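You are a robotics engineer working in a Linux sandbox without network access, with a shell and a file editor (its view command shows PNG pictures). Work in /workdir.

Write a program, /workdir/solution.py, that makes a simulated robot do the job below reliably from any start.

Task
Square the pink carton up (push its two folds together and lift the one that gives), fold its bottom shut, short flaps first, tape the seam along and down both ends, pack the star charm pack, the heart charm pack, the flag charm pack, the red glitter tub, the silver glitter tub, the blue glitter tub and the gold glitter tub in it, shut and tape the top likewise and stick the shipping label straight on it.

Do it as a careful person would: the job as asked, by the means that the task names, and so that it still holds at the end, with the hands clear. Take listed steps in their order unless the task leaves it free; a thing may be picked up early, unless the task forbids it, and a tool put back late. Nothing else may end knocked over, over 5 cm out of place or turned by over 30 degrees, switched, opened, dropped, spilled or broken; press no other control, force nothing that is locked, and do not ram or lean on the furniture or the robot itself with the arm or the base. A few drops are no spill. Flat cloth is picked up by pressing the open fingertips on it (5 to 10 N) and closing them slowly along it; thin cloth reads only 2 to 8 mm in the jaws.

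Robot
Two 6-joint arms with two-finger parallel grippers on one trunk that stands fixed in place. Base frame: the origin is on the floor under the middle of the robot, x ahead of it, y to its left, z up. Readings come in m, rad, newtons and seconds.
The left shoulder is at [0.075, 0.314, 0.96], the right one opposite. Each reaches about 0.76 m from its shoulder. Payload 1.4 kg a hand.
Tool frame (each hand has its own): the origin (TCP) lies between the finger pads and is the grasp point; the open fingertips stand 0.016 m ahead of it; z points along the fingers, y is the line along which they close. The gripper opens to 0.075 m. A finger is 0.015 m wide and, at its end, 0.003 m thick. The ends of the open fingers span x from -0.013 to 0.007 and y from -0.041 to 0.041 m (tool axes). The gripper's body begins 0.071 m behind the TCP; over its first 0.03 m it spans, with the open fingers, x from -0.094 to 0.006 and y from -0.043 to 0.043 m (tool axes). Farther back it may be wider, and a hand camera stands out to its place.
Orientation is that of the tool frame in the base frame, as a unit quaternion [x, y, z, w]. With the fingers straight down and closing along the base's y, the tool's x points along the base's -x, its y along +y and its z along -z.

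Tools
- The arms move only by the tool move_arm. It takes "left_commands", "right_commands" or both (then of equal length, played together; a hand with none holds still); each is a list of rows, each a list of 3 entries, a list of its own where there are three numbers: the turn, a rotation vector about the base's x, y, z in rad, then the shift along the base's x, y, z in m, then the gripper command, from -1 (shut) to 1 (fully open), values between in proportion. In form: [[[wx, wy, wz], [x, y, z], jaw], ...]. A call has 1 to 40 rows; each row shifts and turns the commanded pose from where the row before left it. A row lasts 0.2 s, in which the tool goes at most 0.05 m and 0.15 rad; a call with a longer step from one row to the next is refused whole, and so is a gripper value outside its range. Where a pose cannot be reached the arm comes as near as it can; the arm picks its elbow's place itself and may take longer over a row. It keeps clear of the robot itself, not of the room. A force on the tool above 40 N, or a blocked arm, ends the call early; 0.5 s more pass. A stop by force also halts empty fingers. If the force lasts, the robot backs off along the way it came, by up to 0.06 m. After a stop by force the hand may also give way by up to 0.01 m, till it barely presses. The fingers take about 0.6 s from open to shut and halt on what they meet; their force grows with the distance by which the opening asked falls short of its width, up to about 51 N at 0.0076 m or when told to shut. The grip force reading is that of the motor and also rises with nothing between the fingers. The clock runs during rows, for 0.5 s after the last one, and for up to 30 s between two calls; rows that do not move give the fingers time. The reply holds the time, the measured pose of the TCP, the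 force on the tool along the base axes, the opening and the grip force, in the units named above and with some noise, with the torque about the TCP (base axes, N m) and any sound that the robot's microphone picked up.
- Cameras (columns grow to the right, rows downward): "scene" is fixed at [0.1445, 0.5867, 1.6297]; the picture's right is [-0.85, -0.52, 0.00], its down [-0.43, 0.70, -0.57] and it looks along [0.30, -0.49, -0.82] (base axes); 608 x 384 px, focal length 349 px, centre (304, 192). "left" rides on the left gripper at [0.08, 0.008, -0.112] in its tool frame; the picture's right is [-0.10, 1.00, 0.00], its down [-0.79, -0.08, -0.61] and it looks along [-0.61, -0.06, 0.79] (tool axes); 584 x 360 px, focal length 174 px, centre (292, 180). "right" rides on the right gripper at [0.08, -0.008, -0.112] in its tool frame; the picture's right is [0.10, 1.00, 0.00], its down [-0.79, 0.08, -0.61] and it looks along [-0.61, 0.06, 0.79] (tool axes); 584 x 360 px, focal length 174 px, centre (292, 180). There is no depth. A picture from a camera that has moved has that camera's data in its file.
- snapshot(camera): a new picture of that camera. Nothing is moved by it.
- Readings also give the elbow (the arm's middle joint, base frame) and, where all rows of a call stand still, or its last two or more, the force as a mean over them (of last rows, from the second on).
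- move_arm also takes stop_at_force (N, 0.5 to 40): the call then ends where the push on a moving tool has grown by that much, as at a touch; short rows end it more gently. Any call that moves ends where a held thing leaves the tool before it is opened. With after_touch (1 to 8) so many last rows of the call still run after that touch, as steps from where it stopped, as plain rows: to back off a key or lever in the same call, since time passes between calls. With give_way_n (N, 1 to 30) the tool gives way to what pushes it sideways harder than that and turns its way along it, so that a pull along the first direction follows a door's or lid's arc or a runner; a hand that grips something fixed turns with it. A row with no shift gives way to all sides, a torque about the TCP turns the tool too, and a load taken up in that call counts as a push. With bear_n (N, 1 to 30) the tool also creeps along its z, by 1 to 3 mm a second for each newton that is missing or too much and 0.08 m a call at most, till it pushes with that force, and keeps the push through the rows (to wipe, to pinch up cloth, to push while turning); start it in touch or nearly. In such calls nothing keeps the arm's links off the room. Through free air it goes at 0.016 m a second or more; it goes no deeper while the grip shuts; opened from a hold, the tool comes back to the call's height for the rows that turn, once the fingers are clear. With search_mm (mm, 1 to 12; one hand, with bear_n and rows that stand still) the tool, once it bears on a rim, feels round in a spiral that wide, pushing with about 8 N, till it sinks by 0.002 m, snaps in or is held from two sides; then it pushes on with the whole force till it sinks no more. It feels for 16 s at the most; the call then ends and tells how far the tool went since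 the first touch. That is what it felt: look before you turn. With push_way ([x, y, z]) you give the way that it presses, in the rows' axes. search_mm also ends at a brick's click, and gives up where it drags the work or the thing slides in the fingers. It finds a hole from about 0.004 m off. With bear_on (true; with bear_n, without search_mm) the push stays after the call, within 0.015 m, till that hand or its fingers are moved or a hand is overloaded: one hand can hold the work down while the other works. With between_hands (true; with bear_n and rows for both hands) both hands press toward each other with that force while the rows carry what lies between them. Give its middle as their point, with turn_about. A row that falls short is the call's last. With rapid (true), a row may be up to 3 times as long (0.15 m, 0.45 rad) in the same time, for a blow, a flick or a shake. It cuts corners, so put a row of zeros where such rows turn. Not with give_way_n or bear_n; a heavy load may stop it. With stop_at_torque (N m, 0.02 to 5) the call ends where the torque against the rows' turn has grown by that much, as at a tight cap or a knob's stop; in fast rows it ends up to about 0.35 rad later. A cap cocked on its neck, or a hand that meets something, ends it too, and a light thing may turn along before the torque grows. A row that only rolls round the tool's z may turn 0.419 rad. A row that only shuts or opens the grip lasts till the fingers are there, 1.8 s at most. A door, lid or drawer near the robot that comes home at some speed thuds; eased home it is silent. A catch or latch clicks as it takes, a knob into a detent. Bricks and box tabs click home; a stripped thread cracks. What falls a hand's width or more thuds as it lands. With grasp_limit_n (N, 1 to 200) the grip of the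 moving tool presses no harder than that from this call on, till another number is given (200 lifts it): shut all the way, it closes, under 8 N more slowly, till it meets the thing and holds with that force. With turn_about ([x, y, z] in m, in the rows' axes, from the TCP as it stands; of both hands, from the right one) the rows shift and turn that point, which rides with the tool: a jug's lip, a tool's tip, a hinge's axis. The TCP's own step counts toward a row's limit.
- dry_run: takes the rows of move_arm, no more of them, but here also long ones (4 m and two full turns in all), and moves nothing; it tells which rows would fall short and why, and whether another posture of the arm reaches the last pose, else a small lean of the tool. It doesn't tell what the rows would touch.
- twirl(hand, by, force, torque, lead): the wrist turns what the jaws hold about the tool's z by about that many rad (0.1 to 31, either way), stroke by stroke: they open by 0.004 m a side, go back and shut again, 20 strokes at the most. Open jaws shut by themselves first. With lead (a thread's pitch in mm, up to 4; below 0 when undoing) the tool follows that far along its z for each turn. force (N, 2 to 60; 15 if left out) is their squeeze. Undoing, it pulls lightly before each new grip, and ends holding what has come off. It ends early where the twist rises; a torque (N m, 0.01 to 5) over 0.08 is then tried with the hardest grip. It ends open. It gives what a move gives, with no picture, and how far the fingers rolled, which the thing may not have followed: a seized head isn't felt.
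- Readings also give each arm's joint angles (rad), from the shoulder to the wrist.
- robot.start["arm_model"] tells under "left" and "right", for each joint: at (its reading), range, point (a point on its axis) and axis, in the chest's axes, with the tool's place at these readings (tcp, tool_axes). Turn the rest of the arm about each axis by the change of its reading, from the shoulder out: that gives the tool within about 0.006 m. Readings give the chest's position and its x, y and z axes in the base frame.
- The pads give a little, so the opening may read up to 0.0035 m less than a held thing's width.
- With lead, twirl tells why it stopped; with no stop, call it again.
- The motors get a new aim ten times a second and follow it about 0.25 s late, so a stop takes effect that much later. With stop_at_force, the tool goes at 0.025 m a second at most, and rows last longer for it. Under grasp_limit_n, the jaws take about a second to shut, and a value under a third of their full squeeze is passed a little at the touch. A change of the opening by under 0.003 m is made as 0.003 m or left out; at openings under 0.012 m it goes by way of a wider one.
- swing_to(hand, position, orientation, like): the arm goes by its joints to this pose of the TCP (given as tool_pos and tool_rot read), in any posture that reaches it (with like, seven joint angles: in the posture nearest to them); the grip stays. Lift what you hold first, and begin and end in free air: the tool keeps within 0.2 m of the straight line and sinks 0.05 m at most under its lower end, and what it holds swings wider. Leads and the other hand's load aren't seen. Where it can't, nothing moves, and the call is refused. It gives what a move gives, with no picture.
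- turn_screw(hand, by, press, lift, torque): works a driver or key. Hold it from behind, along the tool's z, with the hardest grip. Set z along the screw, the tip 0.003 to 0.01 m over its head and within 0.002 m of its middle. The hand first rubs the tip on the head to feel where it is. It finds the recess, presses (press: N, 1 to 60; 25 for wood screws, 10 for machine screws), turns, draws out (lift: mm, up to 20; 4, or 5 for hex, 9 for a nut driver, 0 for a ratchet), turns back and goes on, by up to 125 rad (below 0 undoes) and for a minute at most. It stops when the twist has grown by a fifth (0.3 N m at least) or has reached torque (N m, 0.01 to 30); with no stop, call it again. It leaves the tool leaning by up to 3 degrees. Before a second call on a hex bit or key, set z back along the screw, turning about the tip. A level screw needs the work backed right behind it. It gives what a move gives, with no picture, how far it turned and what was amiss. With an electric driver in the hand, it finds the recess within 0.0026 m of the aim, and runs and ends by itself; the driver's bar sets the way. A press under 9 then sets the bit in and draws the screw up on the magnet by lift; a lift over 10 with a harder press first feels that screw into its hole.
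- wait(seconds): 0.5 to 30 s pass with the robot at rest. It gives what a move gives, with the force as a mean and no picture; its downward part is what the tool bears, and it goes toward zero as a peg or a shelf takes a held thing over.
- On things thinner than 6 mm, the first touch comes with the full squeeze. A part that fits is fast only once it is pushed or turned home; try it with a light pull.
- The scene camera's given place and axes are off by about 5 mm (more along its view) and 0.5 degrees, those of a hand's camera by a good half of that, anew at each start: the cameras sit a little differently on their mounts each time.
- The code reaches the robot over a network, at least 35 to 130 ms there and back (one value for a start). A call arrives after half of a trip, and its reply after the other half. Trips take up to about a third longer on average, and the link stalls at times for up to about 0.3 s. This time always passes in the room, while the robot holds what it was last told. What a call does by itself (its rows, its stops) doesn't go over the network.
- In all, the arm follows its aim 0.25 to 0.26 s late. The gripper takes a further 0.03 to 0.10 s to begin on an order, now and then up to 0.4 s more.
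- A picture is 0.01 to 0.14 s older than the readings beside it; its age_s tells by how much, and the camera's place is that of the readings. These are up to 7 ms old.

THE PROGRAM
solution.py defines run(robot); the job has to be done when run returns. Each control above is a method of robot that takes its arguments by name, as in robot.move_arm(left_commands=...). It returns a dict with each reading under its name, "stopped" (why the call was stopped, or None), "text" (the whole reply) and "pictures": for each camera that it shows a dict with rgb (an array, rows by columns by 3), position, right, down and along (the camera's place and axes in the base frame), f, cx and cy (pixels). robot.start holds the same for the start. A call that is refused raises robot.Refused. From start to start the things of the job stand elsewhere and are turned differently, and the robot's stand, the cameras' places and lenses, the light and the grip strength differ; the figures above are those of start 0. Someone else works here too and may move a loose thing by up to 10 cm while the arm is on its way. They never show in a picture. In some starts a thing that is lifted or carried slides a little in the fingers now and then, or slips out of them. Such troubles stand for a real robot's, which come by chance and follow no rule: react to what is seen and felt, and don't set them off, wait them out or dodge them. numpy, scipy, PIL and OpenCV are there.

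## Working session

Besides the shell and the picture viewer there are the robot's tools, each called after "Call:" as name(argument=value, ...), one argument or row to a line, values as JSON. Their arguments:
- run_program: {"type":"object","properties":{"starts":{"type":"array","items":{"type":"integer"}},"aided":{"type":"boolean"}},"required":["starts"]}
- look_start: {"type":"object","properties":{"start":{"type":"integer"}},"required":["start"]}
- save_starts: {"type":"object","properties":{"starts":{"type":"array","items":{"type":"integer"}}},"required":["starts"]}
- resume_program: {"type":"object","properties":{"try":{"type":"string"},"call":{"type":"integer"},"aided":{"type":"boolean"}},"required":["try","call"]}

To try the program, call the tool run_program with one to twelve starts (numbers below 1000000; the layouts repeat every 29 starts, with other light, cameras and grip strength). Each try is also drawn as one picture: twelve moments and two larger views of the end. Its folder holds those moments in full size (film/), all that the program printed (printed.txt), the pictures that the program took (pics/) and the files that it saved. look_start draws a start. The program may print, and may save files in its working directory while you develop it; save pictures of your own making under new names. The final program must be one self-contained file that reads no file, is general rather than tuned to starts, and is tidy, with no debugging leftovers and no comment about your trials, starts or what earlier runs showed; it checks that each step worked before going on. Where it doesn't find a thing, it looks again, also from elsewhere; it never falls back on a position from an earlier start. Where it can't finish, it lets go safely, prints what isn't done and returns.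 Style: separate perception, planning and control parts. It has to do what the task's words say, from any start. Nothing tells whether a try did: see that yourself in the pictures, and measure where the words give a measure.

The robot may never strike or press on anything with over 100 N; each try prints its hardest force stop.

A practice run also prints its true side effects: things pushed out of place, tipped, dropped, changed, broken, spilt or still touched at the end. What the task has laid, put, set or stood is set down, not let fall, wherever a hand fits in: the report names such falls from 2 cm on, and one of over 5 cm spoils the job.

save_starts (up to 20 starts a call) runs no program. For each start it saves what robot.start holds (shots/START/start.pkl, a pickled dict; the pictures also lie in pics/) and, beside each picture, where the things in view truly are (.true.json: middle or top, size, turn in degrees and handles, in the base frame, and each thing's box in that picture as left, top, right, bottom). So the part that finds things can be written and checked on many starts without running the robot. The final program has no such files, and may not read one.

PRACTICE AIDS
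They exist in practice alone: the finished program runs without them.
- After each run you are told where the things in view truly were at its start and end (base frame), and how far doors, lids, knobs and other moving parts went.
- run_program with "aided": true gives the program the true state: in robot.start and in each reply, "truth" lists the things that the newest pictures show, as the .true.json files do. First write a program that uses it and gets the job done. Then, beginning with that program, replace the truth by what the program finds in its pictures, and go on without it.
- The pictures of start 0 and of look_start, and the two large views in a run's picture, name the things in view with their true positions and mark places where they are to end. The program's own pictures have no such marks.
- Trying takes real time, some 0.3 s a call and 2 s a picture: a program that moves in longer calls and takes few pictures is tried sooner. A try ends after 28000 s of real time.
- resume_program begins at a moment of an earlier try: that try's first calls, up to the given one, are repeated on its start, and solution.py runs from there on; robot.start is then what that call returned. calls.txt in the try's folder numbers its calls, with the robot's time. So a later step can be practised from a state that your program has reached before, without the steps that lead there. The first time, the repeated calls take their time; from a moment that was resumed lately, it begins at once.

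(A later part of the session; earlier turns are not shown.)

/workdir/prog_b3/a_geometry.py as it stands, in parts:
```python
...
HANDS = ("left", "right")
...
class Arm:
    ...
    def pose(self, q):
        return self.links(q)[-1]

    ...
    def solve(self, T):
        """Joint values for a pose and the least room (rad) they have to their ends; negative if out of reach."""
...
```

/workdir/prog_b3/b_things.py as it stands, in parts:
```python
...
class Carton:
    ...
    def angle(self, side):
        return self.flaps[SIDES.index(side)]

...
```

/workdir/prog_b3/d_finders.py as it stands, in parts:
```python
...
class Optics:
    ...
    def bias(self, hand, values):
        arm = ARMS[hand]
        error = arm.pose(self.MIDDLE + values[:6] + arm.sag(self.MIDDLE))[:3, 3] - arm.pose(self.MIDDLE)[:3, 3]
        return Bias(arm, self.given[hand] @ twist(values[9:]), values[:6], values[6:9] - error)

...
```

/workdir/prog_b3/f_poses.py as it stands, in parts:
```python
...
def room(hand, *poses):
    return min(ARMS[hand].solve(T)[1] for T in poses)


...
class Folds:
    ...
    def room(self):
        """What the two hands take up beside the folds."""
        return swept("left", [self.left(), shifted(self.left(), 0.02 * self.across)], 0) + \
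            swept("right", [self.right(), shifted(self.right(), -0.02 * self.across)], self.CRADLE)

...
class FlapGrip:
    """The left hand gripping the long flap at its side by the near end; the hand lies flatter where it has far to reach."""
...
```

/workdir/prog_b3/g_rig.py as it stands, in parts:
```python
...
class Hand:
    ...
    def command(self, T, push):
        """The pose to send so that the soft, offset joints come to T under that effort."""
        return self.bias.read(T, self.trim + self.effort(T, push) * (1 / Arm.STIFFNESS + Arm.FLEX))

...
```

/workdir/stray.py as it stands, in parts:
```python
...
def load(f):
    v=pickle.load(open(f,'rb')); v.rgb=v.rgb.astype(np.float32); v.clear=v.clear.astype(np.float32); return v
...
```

```bash
cd /workdir; for s in 1 2 3 4 6 9 12 28; do echo "=== $s"; awk '/== 4 square/{p=1} /== 7 start/{p=0} p' runs/060_start$s/printed.txt | grep "carton \[" | cut -c1-90 | tail -5; done; grep -h "front" runs/060_start5/printed.txt | head -3
```

```text
=== 1
   carton [43, 44, 45] (546,-177) y-58 l4 f(2,-14,28,28) a0.32 n68 err(15,47,1) 31.0 | C(5
   carton [46, 47, 48] (529,-180) y-90 l3 f(5,-19,66,66) a0.77 n202 err(1,2,1) 0.5 | C(605
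   carton [49, 50, 51] (529,-183) y-90 l3 f(0,-19,71,65) a0.73 n293 err(1,-1,1) 0.9 | C(60
   carton [52, 53, 54] (514,-171) y-41 l-0 f(32,-18,86,86) a0.75 n180 err(1,4,1) 0.6 | C(5
   carton [52, 53, 54] (514,-171) y-41 l0 f(32,-17,86,86) a0.72 n172 err(2,3,1) 0.6 | C(56
=== 2
   carton [44, 45, 46] (470,-172) y-90 l5 f(3,-19,29,25) a0.74 n218 err(0,1,1) 0.0 | C(547
   carton [44, 45, 46] (470,-172) y-90 l5 f(3,-19,29,25) a0.74 n218 err(0,1,1) 0.0 | C(547
   carton [47, 48, 49] (476,-175) y-91 l2 f(3,-20,68,66) a0.80 n254 err(1,2,1) 0.3 | C(552
   carton [50, 51, 52] (477,-176) y-90 l2 f(3,-20,70,65) a0.61 n279 err(1,1,1) 0.6 | C(552
   carton [53, 54, 55] (455,-168) y-40 l1 f(37,-18,86,86) a0.75 n231 err(2,2,1) -0.0 | C(5
=== 3
   carton [51, 52, 53] (475,-186) y-89 l8 f(2,-18,24,28) a0.73 n258 err(2,0,1) 0.0 | C(549
   carton [51, 52, 53] (475,-186) y-89 l7 f(2,-18,24,28) a0.72 n256 err(2,0,1) 0.1 | C(549
   carton [54, 55, 56] (478,-190) y-90 l2 f(3,-19,69,67) a0.78 n255 err(1,0,1) 0.7 | C(554
   carton [57, 58, 59] (479,-191) y-90 l2 f(0,-18,68,66) a0.69 n289 err(2,-2,1) 0.5 | C(55
   carton [60, 61, 62] (450,-173) y-42 l2 f(35,-14,85,87) a0.85 n315 err(3,-1,1) 0.6 | C(5
=== 4
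   carton [41, 42, 43] (470,-163) y-92 l6 f(1,-19,0,27) a0.86 n250 err(1,1,1) -0.1 | C(545
   carton [44, 45, 46] (474,-173) y-92 l7 f(1,-19,24,25) a0.76 n226 err(1,0,1) -0.1 | C(54
   carton [47, 48, 49] (476,-178) y-93 l3 f(2,-19,67,66) a0.79 n227 err(1,0,1) -0.6 | C(55
   carton [50, 51, 52] (478,-177) y-92 l3 f(-1,-19,71,64) a0.63 n277 err(2,1,1) -0.2 | C(5
   carton [53, 54, 55] (457,-175) y-42 l1 f(36,-17,86,86) a0.76 n229 err(2,1,1) 0.1 | C(50
=== 6
   carton [44, 45, 46] (473,-169) y-92 l6 f(2,-20,27,27) a0.73 n190 err(2,1,1) -0.5 | C(54
   carton [44, 45, 46] (473,-170) y-92 l5 f(3,-20,28,28) a0.74 n192 err(2,1,1) 0.0 | C(547
   carton [47, 48, 49] (478,-174) y-94 l3 f(4,-20,67,67) a0.77 n200 err(1,0,1) 0.4 | C(553
   carton [50, 51, 52] (477,-176) y-93 l3 f(-2,-19,68,65) a0.69 n261 err(0,-2,1) 0.8 | C(5
   carton [53, 54, 55] (456,-169) y-40 l1 f(35,-17,86,86) a0.82 n212 err(3,1,1) -0.1 | C(5
=== 9
   carton [36, 37, 38] (491,-154) y-93 l6 f(3,-21,0,27) a0.79 n210 err(1,-1,1) 0.3 | C(566
   carton [39, 40, 41] (498,-170) y-92 l8 f(3,-21,19,25) a0.76 n214 err(1,0,1) -0.3 | C(57
   carton [42, 43, 44] (502,-175) y-93 l2 f(4,-21,67,67) a0.84 n233 err(1,0,1) 0.5 | C(577
   carton [45, 46, 47] (503,-177) y-93 l2 f(-1,-20,70,63) a0.70 n316 err(2,-3,1) -0.1 | C(
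   carton [48, 49, 50] (464,-174) y-42 l1 f(35,-20,86,86) a0.81 n247 err(3,0,1) -0.3 | C(5
=== 12
   carton [38, 39, 40] (479,-167) y-90 l8 f(2,-18,1,27) a0.78 n218 err(0,1,1) -0.6 | C(556
   carton [41, 42, 43] (480,-173) y-89 l7 f(2,-19,16,24) a0.79 n217 err(0,0,1) -0.3 | C(55
   carton [44, 45, 46] (485,-179) y-90 l3 f(3,-19,68,67) a0.89 n265 err(0,1,1) -0.6 | C(56
   carton [47, 48, 49] (485,-181) y-90 l3 f(3,-19,71,63) a0.68 n297 err(1,-1,1) -0.7 | C(5
   carton [50, 51, 52] (467,-169) y-41 l0 f(31,-18,86,86) a0.80 n252 err(1,1,1) -0.4 | C(5
=== 28
   carton [38, 39, 40] (470,-170) y-92 l6 f(4,-19,0,27) a0.80 n229 err(0,0,1) -0.8 | C(546
   carton [41, 42, 43] (472,-181) y-92 l5 f(4,-19,29,24) a0.77 n225 err(0,0,1) -0.7 | C(54
   carton [44, 45, 46] (475,-184) y-92 l2 f(5,-19,67,67) a0.83 n248 err(1,0,1) 0.2 | C(551
   carton [47, 48, 49] (475,-185) y-91 l2 f(3,-18,70,65) a0.64 n285 err(1,0,1) 0.5 | C(551
   carton [50, 51, 52] (465,-168) y-39 l-0 f(37,-19,86,86) a0.76 n220 err(2,2,1) -0.2 | C(
```

```bash
cd /workdir; cat prog/e_routes.py; grep -n "class Arm" -A95 prog/a_geometry.py
```

```text
from d_finders import *

# ---------------------------------------------------------------------------------------------------------------------
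# Planning: ways through free air
# ---------------------------------------------------------------------------------------------------------------------

TABLE_TOP = Solid(frame(), (0.1, -1.5, 0.0), (1.5, 1.5, TABLE))
STAND = [Solid(frame(), (-0.5, -0.5, 0.0), (0.165, 0.5, 0.89)), Solid(frame(), (-0.3, -0.37, 0.0), (0.04, 0.37, 1.04))]
FURNITURE = [TABLE_TOP, *STAND]
ROW_SHIFT, ROW_TURN = 0.041, 0.123


def clearance(own, solids, other=None):
    """The least room between spheres and the solids or another set of spheres."""
    least = min((solid.distance(own[:, :3]) - own[:, 3]).min() for solid in solids)
    if other is not None:
        apart = np.linalg.norm(own[:, None, :3] - other[:, :3], axis=2) - own[:, 3:] - other[:, 3]
        least = min(least, apart.min())
    return least


def route(hand, start, goal, solids, opening, load=(), other=None, margin=0.03):
    """Poses that lead from start to goal by the joints, with the arm raised as much as the obstacles ask for,
    and how much of the wanted room is missing on the way."""
    arm = ARMS[hand]
    a, b = arm.solve(start)[0], arm.solve(goal)[0]

    def free(q):
        return min(clearance(balls(hand, q, opening, load), solids, other), arm.outreach(q) - 0.02)

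    s = np.linspace(0, 1, 33)
    first, last = min(margin, free(a) - 0.002), min(margin, free(b) - 0.002)
    wanted = np.minimum(np.interp(s, [0.05, 0.2], [first, margin]), np.interp(s, [0.8, 0.95], [margin, last]))
    missing, way = np.inf, None
    for rise, delay in [(0, 0)] + list(itertools.product((0.07, 0.14, 0.22, 0.32, 0.45, 0.6), (0, 0.2))):
        along = np.clip((s - delay) / (1 - 2 * delay), 0, 1)
        path = a + np.outer(along * along * (3 - 2 * along) if delay else along, b - a)
        path[:, 1] -= rise * np.sin(np.pi * s).clip(0) ** 0.7
        short = max(room - free(q) for room, q in zip(wanted, path))
        if short < missing - 0.002:
            missing, way = short, path
        if missing <= 0:
            break
    poses = [arm.pose(q) for q in way]
    length = np.cumsum([0] + [max(shift / ROW_SHIFT, turn / ROW_TURN) for shift, turn in map(gap, poses, poses[1:])])
    marks = np.linspace(0, length[-1], int(np.ceil(length[-1])) + 1)[1:-1]
    return [arm.pose(vec(*(np.interp(mark, length, joint) for joint in way.T))) for mark in marks] + [goal], missing
125:class Arm:
126-    """Closed-form kinematics of one arm; joint values as the robot reads them, without the fixed third."""
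127-
128-    LOW = vec(-2.583, -1.536, 0.035, -1.536, 0.035, -2.059)
129-    HIGH = vec(3.019, 2.059, 3.054, 1.536, 3.107, 2.059)
130-    UPPER, FORE, FORE_TILT = 0.264, np.hypot(0.245, 0.06), np.arctan2(0.06, 0.245)
131-    WRIST, TCP = 0.074, vec(0.044, 0.0, 0.1663)
132-    STIFFNESS = vec(320, 320, 320, 16, 14, 10.5)
133-    FLEX = vec(0, 0, 0, 0.009, 0.011, 0.018)
134-    EFFORT = vec(7, 7, 7, 2.2, 1.8, 0.8)
135-    AHEAD = np.array([[0.0, 0, 1], [0, 1, 0], [-1, 0, 0]])
136-
137-    def __init__(self, hand):
138-        self.sign = -SIDE[hand]
139-        self.base = vec(0.06, 0.3 * SIDE[hand], 0.96)
140-
141-    def links(self, q):
142-        """Shoulder, elbow, wrist pitch and wrist centre points, and the tool's pose."""
143-        R = matrix(Z * self.sign * q[0])
144-        shoulder = self.base + R @ (0.02 * X)
145-        R = R @ matrix(Y * q[1])
146-        elbow = shoulder + R @ (self.UPPER * Z)
147-        R = R @ matrix(Y * (q[2] - np.pi / 2))
148-        pitch = elbow + R @ vec(0.245, 0, 0.06)
149-        R = R @ matrix(Y * q[3])
150-        centre = pitch + R @ (self.WRIST * X)
151-        R = R @ matrix(Z * self.sign * (np.pi / 2 - q[4])) @ matrix(X * self.sign * q[5]) @ self.AHEAD
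152-        return shoulder, elbow, pitch, centre, frame(centre + R @ self.TCP, R)
153-
154-    def pose(self, q):
155-        return self.links(q)[-1]
156-
157-    def outreach(self, q):
158-        """How far the wrist is in front of the first joint's axis, over which that joint would have to spin round."""
159-        return (self.links(q)[3] - self.base) @ vec(np.cos(q[0]), np.sin(self.sign * q[0]), 0)
160-
161-    def jacobian(self, q):
162-        shoulder, elbow, pitch, centre, T = self.links(q)
163-        level = vec(-np.sin(self.sign * q[0]), np.cos(q[0]), 0)
164-        wrist = np.cross(level, unit(centre - pitch))
165-        pivots = np.array([self.base, shoulder, elbow, pitch, centre, centre])
166-        turns = np.array([self.sign * Z, level, level, level, self.sign * wrist, self.sign * T[:3, 2]])
167-        return np.hstack([np.cross(turns, T[:3, 3] - pivots), turns]).T
168-
169-    def torques(self, q, point, force):
170-        """The joint torques of a force at a point of the tool."""
171-        return self.jacobian(q).T @ np.r_[force, np.cross(self.pose(q)[:3, :3] @ point, force)]
172-
173-    def sag(self, q):
174-        """How far the wrist bends under the hand's own weight, unseen by the motors."""
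175-        return self.FLEX * self.torques(q, vec(-0.03, 0, -0.09), -9.5 * Z)
176-
177-    def solve(self, T):
178-        """Joint values for a pose and the least room (rad) they have to their ends; negative if out of reach."""
179-        R = T[:3, :3]
180-        w = T[:3, 3] - R @ self.TCP - self.base
181-        heading = np.arctan2(w[1], w[0])
182-        M = matrix(-heading * Z) @ R @ self.AHEAD.T
183-        pitch = np.arctan2(-M[2, 0], M[0, 0])
184-        yaw = np.arcsin(min(1.0, max(-1.0, M[1, 0])))
185-        roll = np.arctan2(-M[1, 2], M[1, 1])
186-        if pitch < -np.pi / 2:
187-            pitch += 2 * np.pi
188-        r = np.hypot(w[0], w[1]) - 0.02 - self.WRIST * np.cos(pitch)
189-        h = w[2] + self.WRIST * np.sin(pitch)
190-        cosine = (r * r + h * h - self.UPPER ** 2 - self.FORE ** 2) / (2 * self.UPPER * self.FORE)
191-        bend = np.arccos(min(1.0, max(-1.0, cosine)))
192-        q2 = np.arctan2(r, h) - np.arctan2(self.FORE * np.sin(bend), self.UPPER + self.FORE * np.cos(bend))
193-        q3 = bend + self.FORE_TILT
194-        q = vec(self.sign * heading, q2, q3, pitch - q2 - q3 + np.pi / 2, np.pi / 2 - self.sign * yaw, self.sign * roll)
195-        room = min((q - self.LOW).min(), (self.HIGH - q).min(), bend - 0.1)
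196-        return q, (room if cosine < 1 else 0.9 - cosine)
197-
198-    def displaced(self, T, change):
199-        """The pose that the tool has when the joints differ by this much from those that give T."""
200-        q = self.solve(T)[0]
201-        return self.pose(q + change) @ inv(self.pose(q)) @ T
202-
203-
204-ARMS = {hand: Arm(hand) for hand in HANDS}
205-
206-
207-@dataclass
208-class Bias:
209-    """How the truth differs from an arm's readings: joint offsets, a shift, and the camera's place on the tool."""
210-
211-    arm: Arm
212-    mount: np.ndarray
213-    offsets: np.ndarray
214-    shift: np.ndarray
215-
216-    def true(self, read, change=0.0):
217-        q = self.arm.solve(read)[0]
218-        return shifted(self.arm.displaced(read, self.offsets + self.arm.sag(q) + change), self.shift)
219-
220-    def read(self, true, change=0.0):
```

```bash
cd /workdir; cat prog/i_carry.py
```

```text
from h_eyes import *

# ---------------------------------------------------------------------------------------------------------------------
# Control: taking things up and setting them down
# ---------------------------------------------------------------------------------------------------------------------


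class Worker:
    """What all the skills share: the arms, the cameras and what is known of the table."""

    def __init__(self, rig, eyes):
        self.rig, self.eyes = rig, eyes

    @property
    def scene(self):
        return self.eyes.scene

    def go(self, goals, jaw=None):
        self.rig.travel(goals, self.scene.solids(), jaw)
        self.rig.correct(*goals)

    def descend(self, hand, T):
        self.rig.track({hand: blend(T, hover(T), 0.35)}, speed=0.15)
        self.rig.track({hand: shifted(T, 0.005 * Z)}, speed=0.06)
        self.rig.move({hand: T}, speed=0.04)

    def grip(self, hand, jaw, low, high, what):
        self.rig.move({hand: jaw}, hold=3)
        expect(low < self.rig.opening(hand) < high, f"the {hand} hand missed {what}")

    def let_go(self, hand, jaw, away):
        self.rig.hands[hand].carry()
        self.rig.relax(hand)
        self.rig.move({hand: jaw}, hold=2)
        self.rig.move({hand: away}, speed=0.15)

    def back_off(self, keep):
        """Draws both hands back from their work; fingers that grip something open first, but for those that are to keep it."""
        rig = self.rig
        rig.slacken()
        for hand in HANDS:
            if hand not in keep and jaw_for(rig.opening(hand) - 0.001) > rig.hands[hand].jaw:
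                rig.move({hand: jaw_for(rig.opening(hand) + 0.02)}, hold=2)
        top = TABLE + 0.1 if self.scene is None else self.scene.carton.solid().corners()[:, 2].max() + 0.04
        rig.move({hand: retreat(hand, rig.aim(hand), top) for hand in HANDS}, speed=0.08)


class Porter(Worker):
    """Carries the goods about. `burden` is the hand, the thing as it stood and the grasp, while one is held."""

    burden = None

    def take(self, hand, kind, choose):
        """Lifts a thing in the grasp that choose(thing) gives; returns the thing as it stood, and the grasp."""
        for _ in range(4):
            thing = self.scene.goods[kind]
            T, value = choose(thing)
            expect(value > BRUSHING, f"the {kind.name} can't be reached")
            self.go({hand: hover(T)}, jaw_for(opening_for(thing)))
            seen = self.eyes.thing(hand, thing)
            if seen is None:
                self.eyes.goods([kind])
                continue
            self.scene.goods[kind] = seen
            if np.linalg.norm(seen.place - thing.place) < 0.015 and abs(seen.yaw - thing.yaw) < 12:
                break
        else:
            raise Trouble(f"the {kind.name} is not where it was seen")
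        T = upright(seen.place, seen.yaw) @ inv(upright(thing.place, thing.yaw)) @ T
        self.descend(hand, T)
        width = 2 * kind.half
        del self.scene.goods[kind]
        self.grip(hand, jaw_for(width - 0.0055), width - 0.0045, width + 0.005, f"the {kind.name}")
        self.rig.hands[hand].carry([(0, 0, 0.002, 1.3 * kind.half)], 0.3)
        self.burden = hand, seen, T
        self.rig.move({hand: blend(T, hover(T), 0.7)}, speed=0.15)
        return seen, T

    def holds(self):
        hand, thing, _ = self.burden
        return self.rig.opening(hand) > 2 * thing.kind.half - 0.0045

    def unload(self):
        """Makes sure that the thing is still in the fingers as these are about to let it go."""
        hand, thing, _ = self.burden
        expect(self.holds(), f"the {thing.kind.name} has slipped out")
        self.rig.hands[hand].carry()
        self.burden = None

    def set_down(self, hand, thing, T):
        self.go({hand: blend(T, hover(T), 0.7)})
        self.descend(hand, T)
        self.unload()
        self.scene.goods[thing.kind] = thing
        self.let_go(hand, jaw_for(opening_for(thing)), hover(T))
        seen = self.eyes.thing(hand, thing)
        if seen is None:
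            self.eyes.goods([thing.kind])
        else:
            self.scene.goods[thing.kind] = seen

    def take_stock(self):
        """The hands that still hold a thing. One that has slipped out over the open carton has dropped into it."""
        if self.burden and not self.holds():
            (hand, thing, _), carton = self.burden, self.scene.carton
            self.rig.hands[hand].carry()
            self.burden = None
            if carton.floored and (abs(apply(inv(carton.frame()), self.rig.pose(hand)[:3, 3])[:2]) < vec(LONG, SHORT) / 2).all():
                self.scene.packed += (thing.kind,)
        return [self.burden[0]] if self.burden else []

    def reach_for(self, kind, keep_out, nested):
        """The hand that can take a thing, once any other goods that hinder it are out of the way; else None."""
        scene, thing = self.scene, self.scene.goods[kind]
        for without in ([kind], GOODS)[:2 - nested]:
            options = {hand: best_grasp(hand, thing, scene.solids("table", *without)) for hand in HANDS}
            hand = "left" if options["left"][1] > 0.35 else max(HANDS, key=lambda name: options[name][1])
            if options[hand][1] > (BRUSHING if without is GOODS else 0):
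                break
        else:
            return None
        if without is GOODS:
            needed = swept(hand, [options[hand][0]], opening_for(thing))
            for other in list(scene.goods.values()):
                if other.kind != kind and clearance(footprint(other), needed) < 0:
                    self.shift(other.kind, other.place, keep_out + needed, nested=True)
        return hand if best_grasp(hand, thing, scene.solids("table", kind))[1] > BRUSHING else None

    def shift(self, kind, wanted, keep_out, fits=lambda thing: 1.0, nested=False):
        """Sets a thing down on the table as near as can be to the place wanted; tells whether any place fitted."""
        scene, hand = self.scene, self.reach_for(kind, keep_out, nested)
        thing, solids = scene.goods[kind], scene.solids("table", kind)
        places = free_places(thing, scene, wanted, keep_out)
        if hand is None or best_release(hand, thing, best_grasp(hand, thing, solids)[0], places, solids, fits)[0] is None:
            return False
        self.go({OTHER[hand]: REST[OTHER[hand]]})
        thing, T = self.take(hand, kind, lambda thing: best_grasp(hand, thing, scene.solids("table", kind)))
        there, release = best_release(hand, thing, T, places, solids, fits)
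        self.set_down(hand, *((thing, T) if there is None else (there, release)))
        return True

    def put_by(self, kind, keep_out):
        """Sets a thing down behind the handover, where it is easily got at later."""
        return self.shift(kind, self.scene.handover() + [0.13, 0.05], keep_out, partial(access, scene=self.scene))

    def clear(self, keep_out, *but):
        """Moves the goods out of the given solids, the leftmost first, as far as that can be done."""
        for _ in range(2 * len(GOODS)):
            inside = [thing for thing in self.scene.goods.values() if thing.kind not in but and clearance(footprint(thing), keep_out) < 0]
            if not any(self.put_by(thing.kind, keep_out) for thing in sorted(inside, key=lambda thing: -thing.place[1])):
                break

    def hand_over(self, kind, keep_out, fits):
        """Clears the handover and sets a thing down there, in two goes if one grasp won't do."""
        spot = self.scene.handover()
        self.clear(keep_out + [Solid(upright(spot, 0), (-0.1, -0.08, 0), (0.065, 0.07, 0.1))], kind)
        if not self.shift(kind, spot, keep_out, fits) and self.shift(kind, spot, keep_out):
            self.shift(kind, spot, keep_out, fits)

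    def make_room(self, keep_out):
        """Moves the goods out of the way, and also those that the standing carton would cut off."""
        scene = self.scene
        if scene.missing():
            self.eyes.goods(scene.missing())
        self.clear(keep_out)
        for kind in GOODS:
            thing = scene.goods[kind]
            if (access(thing, scene) < 0.1 or clearance(footprint(thing), keep_out) < 0) and not self.put_by(kind, keep_out):
                self.hand_over(kind, keep_out, partial(access, scene=scene))
        expect(min(clearance(footprint(thing), keep_out) for thing in scene.goods.values()) > -0.015, "the goods stay in the way")


class Gunner(Worker):
    """Handles the tape gun with the right hand.

    `held` is the tool's pose in the gun's frame; `berth` is where the gun is kept between its uses, `home` where it first was.
    """

    held = berth = home = None

    @staticmethod
    def lies_at(G, place, distance, angle):
        return np.less(gap(G, place), (distance, np.radians(angle))).all()

    def way_to(self, *poses):
        return max((15, 28, 0, 42, 51), key=lambda pitch: min(gun_merit(G, pitch, self.scene) for G in poses))

    def take(self, way):
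        scene, grip = self.scene, gun_grip(way)
        for _ in range(4):
            before = scene.gun
            self.go({"right": hover(before @ grip)}, jaw_for(0.06))
            self.eyes.gun(before)
            if gap(scene.gun, before)[0] < 0.015:
                break
        else:
            raise Trouble("the tape gun is not where it was seen")
        seen = scene.gun
        if gap(self.rig.aim("right"), hover(seen @ grip))[0] > 0.03:
            self.go({"right": hover(seen @ grip)}, jaw_for(0.06))
        self.descend("right", seen @ grip)
        self.grip("right", SHUT, Gun.WIDTH - 0.006, Gun.WIDTH + 0.005, "the tape gun")
        self.hold(shifted(grip, (inv(seen) @ self.rig.pose("right") - grip)[:3, 3] * [1, 0, 1]))
        scene.gun, self.home = None, seen if self.home is None else self.home
        if self.berth is None or not self.lies_at(seen, self.berth, 0.03, 20):
            self.berth = seen
        self.rig.move({"right": shifted(seen @ grip, 0.04 * Z)}, speed=0.1)

    def hold(self, held, share=1.0):
        self.held = held
        self.rig.hands["right"].carry(Gun.spheres(inv(held)), share * Gun.WEIGHT, *apply(inv(held), [Gun.BALANCE, Gun.ROLLER]))

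    def take_for_taping(self, keep_out):
        """Takes the gun up the other way round, after turning it on the table if it doesn't lie handily for that."""
        scene = self.scene
        if gun_merit(scene.gun, "taping", scene) < 0.3:
            berth = gun_berth(scene, self.way_to(scene.gun), True, keep_out)
            expect(berth is not None, "there is no room to turn the tape gun")
            self.carry_to(berth)
        self.take("taping")

    def holds(self):
        return self.rig.opening("right") > Gun.WIDTH - 0.006

    def take_stock(self):
        """The hands that still hold the gun."""
        if self.held is not None and not self.holds():
            self.rig.hands["right"].carry()
            self.held = None
        return [] if self.held is None else ["right"]

    def gauge(self):
        """Sees with the hand's own camera just how the gun sits in the fingers."""
        expect(self.holds(), "the tape gun has slipped out")
        view = self.eyes.view("right")
        T = view.pose @ inv(self.rig.hands["right"].bias.mount)
        G = gun_in_hand(view, T @ inv(self.held))
        expect(G is not None, "the tape gun has turned in the fingers")
        self.hold(inv(G) @ T)

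    def put(self, G):
        T = G @ self.held
        self.go({"right": first_in_reach("right", shifted(T, 0.04 * Z), shifted(backed(T, 0.02), 0.015 * Z))})
        self.rig.track({"right": shifted(T, 0.012 * Z)}, speed=0.08)
        self.hold(self.held, 0.4)
        self.rig.move({"right": T}, speed=0.03, hold=1)
        self.hold(self.held, 0.0)
        self.rig.relax("right")
        self.rig.move({"right": T})
        self.held, self.scene.gun, self.berth = None, G, G
        self.let_go("right", jaw_for(0.06), first_in_reach("right", hover(T), shifted(backed(T, 0.045), 0.02 * Z), backed(T, 0.05)))
        self.eyes.gun(G)

    def carry_to(self, G):
        self.take(self.way_to(self.scene.gun, G))
        self.put(G)

    def put_back(self):
        for _ in range(3):
            if self.lies_at(self.scene.gun, self.home, 0.02, 12):
                return
            self.carry_to(self.home)
        raise Trouble("the tape gun is not back in its place")

    def make_room(self, keep_out):
        """Lays the gun out of the way; if it can be done, so that it is ready for taping."""
        scene = self.scene
        if clearance(Gun.spheres(scene.gun), keep_out) < 0:
            way = self.way_to(scene.gun)
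            berth = gun_berth(scene, way, True, keep_out)
            berth = gun_berth(scene, way, False, keep_out) if berth is None else berth
            expect(berth is not None, "there is no room for the tape gun")
            self.carry_to(berth)
```

```bash
cd /workdir; cat > t1.py <<'E'
import sys,glob,pickle; sys.path.insert(0,'/workdir/prog')
from z_job import *
np.set_printoptions(precision=2,suppress=True,linewidth=200)
for s in (11,18,1,2,9,24):
    c=pickle.load(open(glob.glob(f'runs/060_start{s}/ck_06*')[0],'rb'))
    sc=c['scene']; h=c['hands']['left']; ca=sc.carton
    g=FlapGrip(ca); goal=g.pose(ca,ca.angle('left'),0.06)
    print(s,'front',sc.front,'lean',g.lean,'goal',goal[:3,3],ARMS['left'].solve(goal),'offs',h.bias.offsets)
    print('   sent',ARMS['left'].solve(h.command(goal,NO_PUSH)))
    for lean in (45,55,66,75,82,90):
        print('     ',lean,[ '%.2f'%room('left',g.pose(ca,a,o,lean)) for a,o in ((3,0.06),(3,0.035),(3,0),(45,0),(70,0))], ARMS['left'].solve(g.pose(ca,3,0.06,lean))[0])
E
python3 t1.py
```

```text
11 front 0.28600000000000014 lean 69.0 goal [ 0.55 -0.08  1.03] (array([ 0.46,  0.96,  0.59,  0.7 ,  0.6 , -0.67]), np.float64(0.2481818105609422)) offs [ 0.01  0.01 -0.01 -0.08  0.02 -0.01]
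   sent (array([ 0.43,  1.15,  0.24,  0.95,  0.56, -0.68]), np.float64(-0.16306780952317512))
      45 ['-0.63', '-0.56', '-0.49', '0.98', '0.73'] [ 0.54  1.07  0.24  1.32  0.94 -0.88]
      55 ['-0.40', '-0.34', '-0.27', '0.98', '0.72'] [ 0.5   1.08  0.24  1.18  0.79 -0.83]
      66 ['-0.14', '0.06', '0.28', '0.90', '0.66'] [ 0.46  1.12  0.24  0.97  0.63 -0.71]
      75 ['0.48', '0.49', '0.51', '0.72', '0.61'] [ 0.44  0.88  0.84  0.4   0.52 -0.54]
      82 ['0.42', '0.43', '0.44', '0.59', '0.56'] [ 0.42  0.82  1.08 -0.    0.45 -0.35]
      90 ['0.31', '0.32', '0.34', '0.37', '0.38'] [ 0.34  0.81  1.38 -0.62  0.34  1.38]
18 front 0.28600000000000014 lean 72.0 goal [ 0.56 -0.07  1.03] (array([ 0.43,  0.96,  0.63,  0.64,  0.53, -0.63]), np.float64(0.2852628984483009)) offs [ 0.    0.01 -0.01 -0.06  0.   -0.01]
   sent (array([ 0.42,  1.16,  0.24,  0.89,  0.52, -0.64]), np.float64(-0.1407672715684164))
      45 ['-0.64', '-0.57', '-0.49', '0.97', '0.73'] [ 0.53  1.07  0.24  1.34  0.93 -0.9 ]
      55 ['-0.41', '-0.34', '-0.27', '0.97', '0.72'] [ 0.49  1.08  0.24  1.2   0.78 -0.85]
      66 ['-0.15', '-0.07', '0.25', '0.88', '0.66'] [ 0.45  1.12  0.24  0.99  0.62 -0.74]
      75 ['0.46', '0.47', '0.49', '0.70', '0.61'] [ 0.42  0.89  0.81  0.44  0.5  -0.57]
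      82 ['0.39', '0.41', '0.42', '0.57', '0.56'] [ 0.41  0.83  1.06  0.02  0.43 -0.36]
      90 ['0.28', '0.29', '0.31', '0.34', '0.36'] [ 0.32  0.82  1.36 -0.61  0.32  1.39]
1 front 0.3340000000000002 lean 84.0 goal [ 0.6  -0.08  1.03] (array([ 0.38,  1.11,  0.57,  0.16,  0.4 , -0.32]), np.float64(0.22973961023497727)) offs [0.01 0.02 0.   0.02 0.02 0.04]
   sent (array([ 0.38,  1.02,  0.74,  0.03,  0.38, -0.36]), np.float64(0.3410568173621583))
      45 ['-1.00', '-0.94', '-0.86', '0.94', '0.71'] [ 0.5   1.1   0.24  1.32  0.92 -0.94]
      55 ['-0.77', '-0.71', '-0.64', '0.94', '0.71'] [ 0.46  1.12  0.24  1.19  0.76 -0.88]
      66 ['-0.51', '-0.45', '-0.39', '0.84', '0.71'] [ 0.43  1.15  0.24  0.98  0.6  -0.77]
      75 ['-0.28', '-0.24', '-0.20', '0.66', '0.73'] [ 0.4   1.2   0.24  0.72  0.48 -0.59]
      82 ['-0.11', '0.08', '0.18', '0.53', '0.58'] [ 0.39  1.26  0.24  0.43  0.41 -0.38]
      90 ['0.33', '0.34', '0.36', '0.40', '0.42'] [ 0.37  1.09  0.77 -0.28  0.37 -0.06]
2 front 0.23800000000000007 lean 70.5 goal [ 0.55 -0.07  1.03] (array([ 0.44,  0.96,  0.6 ,  0.69,  0.55, -0.66]), np.float64(0.262407731789262)) offs [-0.    0.02  0.    0.04  0.    0.05]
   sent (array([ 0.45,  0.85,  0.79,  0.54,  0.56, -0.69]), np.float64(0.4517364209076693))
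      45 ['-0.61', '-0.54', '-0.46', '0.97', '0.73'] [ 0.54  1.06  0.24  1.34  0.94 -0.9 ]
      55 ['-0.38', '-0.32', '-0.25', '0.97', '0.72'] [ 0.5   1.08  0.24  1.2   0.78 -0.85]
      66 ['-0.13', '0.14', '0.32', '0.88', '0.65'] [ 0.46  1.12  0.24  0.99  0.62 -0.73]
      75 ['0.47', '0.48', '0.49', '0.70', '0.60'] [ 0.43  0.87  0.86  0.41  0.5  -0.56]
      82 ['0.40', '0.41', '0.42', '0.57', '0.55'] [ 0.42  0.81  1.09  0.01  0.43 -0.36]
      90 ['0.28', '0.30', '0.31', '0.35', '0.36'] [ 0.33  0.8   1.39 -0.62  0.32  1.39]
9 front 0.28600000000000014 lean 82.5 goal [ 0.58 -0.07  1.03] (array([ 0.39,  1.06,  0.63,  0.25,  0.37, -0.36]), np.float64(0.2910122580556955)) offs [ 0.    0.01  0.01  0.02 -0.    0.07]
   sent (array([ 0.4 ,  0.99,  0.74,  0.15,  0.38, -0.43]), np.float64(0.34501994409490233))
      45 ['-0.85', '-0.78', '-0.70', '0.93', '0.71'] [ 0.51  1.09  0.24  1.35  0.91 -0.96]
      55 ['-0.63', '-0.57', '-0.49', '0.93', '0.70'] [ 0.47  1.1   0.24  1.23  0.75 -0.91]
      66 ['-0.38', '-0.32', '-0.26', '0.81', '0.71'] [ 0.44  1.14  0.24  1.03  0.58 -0.8 ]
      75 ['-0.16', '-0.12', '0.14', '0.64', '0.68'] [ 0.41  1.19  0.24  0.77  0.46 -0.63]
      82 ['0.35', '0.36', '0.37', '0.51', '0.55'] [ 0.39  1.01  0.71  0.23  0.38 -0.41]
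      90 ['0.30', '0.31', '0.33', '0.37', '0.39'] [ 0.38  0.99  0.95 -0.37  0.33  0.  ]
24 front 0.3780000000000002 lean 90 goal [ 0.61 -0.09  1.03] (array([ 0.37,  1.36,  0.24, -0.03,  0.29,  0.  ]), np.float64(-0.17586422502819665)) offs [-0.    0.02  0.    0.   -0.01  0.06]
   sent (array([ 0.38,  1.35,  0.24, -0.05,  0.31, -0.06]), np.float64(-0.15001786121389993))
      45 ['-1.18', '-1.11', '-1.03', '0.85', '0.69'] [ 0.5   1.11  0.24  1.36  0.89 -1.02]
      55 ['-0.96', '-0.90', '-0.82', '0.90', '0.68'] [ 0.47  1.13  0.24  1.24  0.73 -0.97]
      66 ['-0.71', '-0.65', '-0.59', '0.76', '0.69'] [ 0.43  1.17  0.24  1.05  0.55 -0.86]
      75 ['-0.49', '-0.44', '-0.39', '0.59', '0.65'] [ 0.41  1.21  0.24  0.8   0.43 -0.69]
      82 ['-0.30', '-0.27', '-0.24', '0.46', '0.50'] [ 0.39  1.26  0.24  0.49  0.35 -0.45]
      90 ['-0.15', '-0.14', '-0.14', '0.33', '0.35'] [ 0.38  1.35  0.24 -0.02  0.3   0.  ]
```

```bash
cd /workdir; cat > t1.py <<'E'
import sys,glob,pickle; sys.path.insert(0,'/workdir/prog')
from z_job import *
np.set_printoptions(precision=3,suppress=True,linewidth=200)
for s in (1,2,3,4,5,6,9,11,12,18,24,28):
    c=pickle.load(open(glob.glob(f'runs/060_start{s}/ck_06*')[0],'rb'))
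    print(s,*[(h,(c['hands'][h].bias.shift*1e3).round(), np.degrees(c['hands'][h].bias.offsets).round(1)) for h in HANDS])
E
python3 t1.py; sed -n 218,260p prog/a_geometry.py; grep -n "room(" prog/*.py | cut -c1-170
```

```text
1 ('left', array([ 8., -0.,  7.]), array([0.4, 1.1, 0.2, 1.2, 1.4, 2. ])) ('right', array([ 5., -1.,  7.]), array([ 0.1,  0.6,  0.6,  0.2, -0.8, -1.6]))
2 ('left', array([11., -0.,  3.]), array([-0.1,  0.9,  0.3,  2.1,  0.1,  2.6])) ('right', array([4., 2., 4.]), array([-0. ,  0.4,  0.4,  0.1, -0.2, -2. ]))
3 ('left', array([-2., -6.,  5.]), array([ 0.2,  0.6,  0.1, -0.7,  1.8, -1.1])) ('right', array([-20.,   1.,   9.]), array([-0.4,  0.5,  0.8, -6.1, -1.5, -3.8]))
4 ('left', array([-15.,   4.,  12.]), array([-0.9,  1.5, -0. , -4.2, -2.5,  3.9])) ('right', array([-8.,  2.,  6.]), array([-0.1,  0.7,  0.3, -2.2,  0.1, -1.9]))
5 ('left', array([9., 3., 6.]), array([ 0.1,  1.1,  0.2,  1.4, -0.2,  2.8])) ('right', array([-7., -2.,  5.]), array([-0.3,  0.3,  0.4, -2.1, -2.1, -2.1]))
6 ('left', array([13.,  2.,  5.]), array([-0.2,  1.3,  0.4,  2.3, -0.7,  1.4])) ('right', array([10., -3.,  2.]), array([-0.5,  0.5,  0.2,  2. , -2.7, -0.9]))
9 ('left', array([7., 2., 3.]), array([ 0. ,  0.5,  0.3,  1.4, -0.3,  4. ])) ('right', array([-10.,  -2.,   5.]), array([-0.4,  0.9, -0.3, -2.5, -1.4,  2. ]))
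11 ('left', array([-21.,  -1.,   5.]), array([ 0.5,  0.8, -0.6, -4.6,  1.4, -0.6])) ('right', array([10.,  2.,  4.]), array([ 0.4,  0.7,  0.1,  1.9,  1.3, -0.5]))
12 ('left', array([1., 3., 4.]), array([-0.1,  0.7,  0.3, -0.4, -0.2,  3.8])) ('right', array([21.,  1., -0.]), array([-0.4,  0.5,  0.1,  4.7, -1.6, -3.9]))
18 ('left', array([-18.,   1.,   3.]), array([ 0.1,  0.8, -0.8, -3.5,  0.2, -0.5])) ('right', array([11., -2.,  8.]), array([-0.2,  0.7,  1.1,  0.7, -1.3, -0.5]))
24 ('left', array([3., 3., 9.]), array([-0.1,  1.3,  0.1,  0.1, -0.3,  3.5])) ('right', array([8., 3., 3.]), array([-0.2,  0.8, -0.1,  1.6, -1.1, -5.5]))
28 ('left', array([9., 2., 3.]), array([-0.2,  1.2,  0.2,  1.4, -1.2, -0.4])) ('right', array([21.,  1., -3.]), array([-0.5,  0.5,  0.1,  5.1, -1.4, -2.5]))
        return shifted(self.arm.displaced(read, self.offsets + self.arm.sag(q) + change), self.shift)

    def read(self, true, change=0.0):
        T = shifted(true, -self.shift)
        return self.arm.displaced(T, change - self.offsets - self.arm.sag(self.arm.solve(T)[0]))
prog/f_poses.py:56:    def working_room(self):
prog/f_poses.py:64:def room(hand, *poses):
prog/f_poses.py:83:    reach = room(hand, *poses) / 0.25 - 0.2
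prog/f_poses.py:112:    return max(poses, key=lambda T: min(room(hand, T), 0.08))
prog/f_poses.py:120:    return [pose for pose in (back, next((pose for pose in options if room(hand, pose) > 0.05), back)) if room(hand, pose) > 0] or [T]
prog/f_poses.py:215:        if room("right", G @ gun_grip("taping" if taping else way)) > 0.2:
prog/f_poses.py:247:        while self.pitch < 40 and room("left", shifted(self.left(), HOVER)) < 0.25:
prog/f_poses.py:249:        while self.ease < 1.2 and room("right", shifted(self.right(), HOVER), self.lifting(60)[0]) < 0.12:
prog/f_poses.py:265:    def room(self):
prog/f_poses.py:361:        if room(hand, T) > 0.25:
prog/f_poses.py:391:    return next((pitch for pitch in np.arange(lowest, lowest + 24, 1.5) if room(hand, pose(pitch)) > enough), lowest + 24)
prog/f_poses.py:457:        return room("right", *(self.gun(station) @ gun_grip("taping") for station in (self.READY, self.START, *self.CREST))) > 0.12
prog/h_eyes.py:91:            near = clearance(footprint(thing), scene.working_room()) < 0.11
prog/i_carry.py:160:    def make_room(self, keep_out):
prog/i_carry.py:265:    def make_room(self, keep_out):
prog/l_tape.py:57:        gunner.take_for_taping(scene.working_room())
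prog/z_job.py:25:                ("square the carton up", self.with_room(self.folder.square)),
prog/z_job.py:26:                ("stand it bottom up", self.with_room(self.folder.stand)),
prog/z_job.py:28:                ("start the bottom's first long flap", self.with_room(self.folder.start_long_flap)),
prog/z_job.py:31:                ("lay the carton on its side", self.with_room(self.turner.lay_down)),
prog/z_job.py:32:                ("stand it upright", self.with_room(self.folder.stand)),
prog/z_job.py:46:            return scene.working_room()
prog/z_job.py:48:        return scene.working_room() + Folds(flat).room() + ([flat.solid()] if apart(flat, scene.carton) else [])
prog/z_job.py:50:    def with_room(self, step):
prog/z_job.py:59:        self.gunner.make_room(self.keep_out())
prog/z_job.py:61:    def make_room(self):
prog/z_job.py:62:        self.porter.make_room(self.keep_out())
```

```bash
cd /workdir; cat prog/m_pack.py; sed -n 383,440p runs/060_start12/printed.txt | cut -c1-200
```

```text
from l_tape import *

# ---------------------------------------------------------------------------------------------------------------------
# Control: packing
# ---------------------------------------------------------------------------------------------------------------------


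class Packer(Worker):
    """Packs the goods with the right hand, to which the left one brings those that it can't take where they stand."""

    def __init__(self, rig, eyes, porter):
        super().__init__(rig, eyes)
        self.porter = porter

    def flare(self):
        """Bends both short flaps outward at once, which makes room for the hand."""
        rig, carton = self.rig, self.scene.carton
        starts = dict(zip(HANDS, (carton.angle("near"), carton.angle("far"))))
        ready = {hand: flaring(carton, hand, starts[hand], 0.014)[0] for hand in HANDS}
        self.go({hand: shifted(T, 0.045 * Z) for hand, T in ready.items()}, SHUT)
        self.eyes.check_unmoved(*HANDS)
        rig.track(ready, speed=0.1)
        for angle in (-8, -25, -42, -54, -60):
            rig.track({hand: flaring(carton, hand, min(angle, starts[hand])) for hand in HANDS}, speed=0.08)
        rig.relax()
        back = {hand: flaring(carton, hand, -25, 0.008)[0] for hand in HANDS}
        rig.move({hand: [flaring(carton, hand, -42, 0.002)[0], T, shifted(T, 0.05 * Z)] for hand, T in back.items()}, speed=0.1)
        carton = self.eyes.carton(carton.folded(near=-27, far=-27), loose=SIDES)
        expect(max(carton.angle("near"), carton.angle("far")) < -17, "a short flap sprang back")

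    def grasp(self, thing):
        return stowing_grasp(thing, self.scene.solids("table", thing.kind))

    def bring(self, kind, first):
        """Has a thing set down where the right hand can take it; for the first in turn that place is cleared if need be."""
        def handy(thing):
            return self.grasp(thing)[1]

        scene = self.scene
        if handy(scene.goods[kind]) < 0.3:
            self.porter.shift(kind, scene.handover(), [scene.carton.solid()], handy)
        if first and handy(scene.goods[kind]) < 0.08:
            self.porter.hand_over(kind, [scene.carton.solid()], handy)
        return handy(scene.goods[kind]) > 0.08

    def pack(self, count):
        """Packs the goods in their order till so many are in; one that can't be got at yet waits for the next."""
        scene = self.scene
        if scene.missing():
            self.find_lost()
        while len(scene.packed) < count:
            waiting = [kind for kind in GOODS if kind in scene.goods]
            kind = next((kind for kind in waiting if self.bring(kind, kind == waiting[0])), None)
            self.stow(kind or max(waiting, key=lambda kind: self.grasp(scene.goods[kind])[1]))

    def find_lost(self):
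        """Looks for goods that have slipped out, on the table and then in the carton."""
        scene = self.scene
        try:
            self.eyes.goods(scene.missing())
        except Trouble:
            scene.packed += tuple(self.eyes.inside(scene.missing()))
            if scene.missing():
                raise

    def stow(self, kind):
        rig, scene = self.rig, self.scene
        self.go({"left": REST["left"]})
        self.porter.take("right", kind, self.grasp)
        self.go({"right": Stowage.way(scene.carton, kind)[0]})
        scene.carton = self.eyes.glance("right") or self.eyes.carton(scene.carton, ["left"], lean=2)
        *way, down = Stowage.way(scene.carton, kind)
        for T in way:
            rig.track({"right": T}, speed=0.12)
        rig.move({"right": down}, speed=0.05, hold=1)
        self.porter.unload()
        scene.packed += (kind,)
        rig.move({"right": jaw_for(2 * kind.half + 0.008)}, hold=2)
        rig.move({"right": way[::-1]}, speed=0.12)
== 14 pack 2 of the goods: t=588.1 call 558
   flag charm pack [97] (555,337) s0.88 err(-4,5) 0 z0.753 t0
[597] descend:23 l(551,340,789) e(-3,0,2) F(0,0,1) w74 | 
[598] descend:24 l(555,336,767) e(0,-1,-1) F(0,1,2) w74 | 
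[599] descend:25 l(556,336,762) e(1,-1,0) F(-1,0,2) w74 | 
[601] grip:28 l(557,336,761) e(2,-1,-1) F(-7,-1,2) w48 | 
[602] take:76 l(556,343,806) e(3,1,-5) F(0,0,-3) w48 | 
[606] descend:23 l(386,113,785) e(-2,2,-2) F(0,0,2) w48 | 
[607] descend:24 l(391,109,767) e(0,-1,0) F(-2,2,2) w48 | 
[608] descend:25 l(393,109,764) e(2,-1,2) F(-5,3,10) w48 | 
[609] let_go:34 l(392,111,763) e(1,1,1) F(1,0,0) w74 | 
[610] let_go:35 l(385,113,831) e(2,0,-2) F(-1,1,-2) w74 | 
   flag charm pack [98] (394,106) s0.92 err(-5,-2) -0 z0.753 t0
   flag charm pack [99] (397,106) s0.73 err(-2,-2) 2 z0.753 t0
   flag charm pack [99] (397,106) s0.73 err(-2,-2) 2 z0.753 t0
[621] descend:23 r(388,96,785) e(-8,-10,-4) F(0,0,2) w74 | 
[622] descend:24 r(396,103,766) e(-1,-3,-4) F(0,0,1) w74 | 
[623] descend:25 r(396,105,762) e(-1,-1,-3) F(1,1,1) w74 | 
[624] grip:28 r(397,107,762) e(0,1,-3) F(-3,-6,0) w44 | 

## TROUBLE call 580 t=624 pack 3 of the goods: the right hand missed the flag charm pack ['pack:54', 'stow:69', 'take:73', 'grip:29', 'expect:18']
Trying again: the right hand missed the flag charm pack.
[626] back_off:45 l(288,429,1042) e(0,5,-3) F(-1,-2,-3) w74 r(394,110,844) e(-1,2,-6) F(2,0,-2) w44 | 
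   carton [100, 101, 102] (461,-153) y-80 l-0 f(3,-15,-29,-27) a0.83 n264 err(0,1,1) 0.4 | C(536,-140,792) y-80 t90 bbf=90 btf=-16 bw=90 fbf=90 rtf=-28 rw=90
   carton [100, 101, 102] (461,-153) y-80 l-0 f(3,-15,-29,-27) a0.83 n264 err(0,1,1) 0.4 | C(536,-140,792) y-80 t90 bbf=90 btf=-16 bw=90 fbf=90 rtf=-28 rw=90
   carton [103, 104, 105] (459,-153) y-80 l-0 f(3,-11,-31,-26) a0.76 n233 err(-1,1,1) 0.2 | C(536,-140,792) y-80 t90 btf=-16 bw=90 lbf=90 ltf=-28 lw=90 rbf=90 rtf=-28 rw=90
     left=1     right=-17     near=-29     far=-30   blue glitter tub [103, 104, 105] (307,60) s0.79 err(-4,-1) 0 z0.758 t0
   blue glitter tub [110] (309,59) s0.84 err(-2,-2) 0 z0.758 t0
[654] descend:23 l(305,61,788) e(-2,2,1) F(-1,0,3) w64 | 
[655] descend:24 l(311,57,766) e(2,-2,-1) F(0,-1,2) w64 | 
[656] descend:25 l(311,57,763) e(2,-2,0) F(-1,2,2) w64 | 
[658] grip:28 l(310,57,763) e(1,-2,0) F(-2,2,2) w39 | 
[659] take:76 l(311,56,809) e(5,-3,-2) F(0,0,-3) w39 | 
[664] descend:23 l(477,82,787) e(-2,2,0) F(-3,1,1) w39 | 
[664] descend:24 l(479,80,768) e(-2,0,0) F(0,0,1) w39 | 
[665] descend:25 l(481,80,762) e(0,0,0) F(-7,3,1) w39 | 
[666] let_go:34 l(480,83,761) e(-1,3,-1) F(4,-3,-1) w64 | 
[668] let_go:35 l(480,79,827) e(3,0,-5) F(1,0,-2) w64 | 
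   blue glitter tub [111] (477,77) s0.94 err(-4,-3) 0 z0.758 t0
   red glitter tub [112] (537,136) s0.92 err(-5,3) 0 z0.758 t0
[673] descend:23 l(532,139,786) e(-3,2,-1) F(0,-1,2) w64 | 
[674] descend:24 l(537,136,767) e(0,0,0) F(-2,0,2) w64 | 
[675] descend:25 l(538,136,763) e(1,0,1) F(0,0,2) w64 | 
[677] grip:28 l(539,136,763) e(2,0,0) F(-2,1,2) w39 | 
[678] take:76 l(536,137,808) e(4,-2,-4) F(1,-1,-2) w39 | 
[682] descend:23 l(369,84,784) e(-4,3,-3) F(-1,0,1) w39 | 
[683] descend:24 l(368,85,774) e(-8,5,7) F(-11,4,34) w39 | 
      ! {'stopped': 'stopped in row 1 (left hand): the force on the tool passed its limit at 51 N (the readings are from after the stop); the commanded pose is now the measured o

## TROUBLE call 625 t=684 pack 3 of the goods: the arm was stopped: stopped in row 1 (left hand): the force on the tool passed its limit at 51 N (the readings are from ['pack:53', '<genexpr>:53', 'bri
[684] descend:25 l(371,84,779) e(0,0,0) F(-6,3,17) w39 | 
Trying again: the arm was stopped: stopped in row 1 (left hand): the force on the tool passed its limit at 51 N (the readings are from after the stop); the commanded pose is now the measured one.
[687] back_off:45 l(365,88,951) e(2,-1,-9) F(1,1,-2) w39 r(290,-422,1045) e(1,-2,-1) F(-1,1,-3) w44 | 
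[691] descend:23 l(533,138,790) e(-2,0,3) F(-6,1,0) w39 | 
[692] descend:24 l(536,137,768) e(-1,1,1) F(-1,0,1) w39 | 
[693] descend:25 l(540,134,763) e(3,-2,1) F(-6,2,1) w39 | 
[694] let_go:34 l(539,135,763) e(2,-1,0) F(2,-1,-1) w64 | 
[695] let_go:35 l(531,138,830) e(1,-2,-2) F(0,0,-2) w64 | 
```

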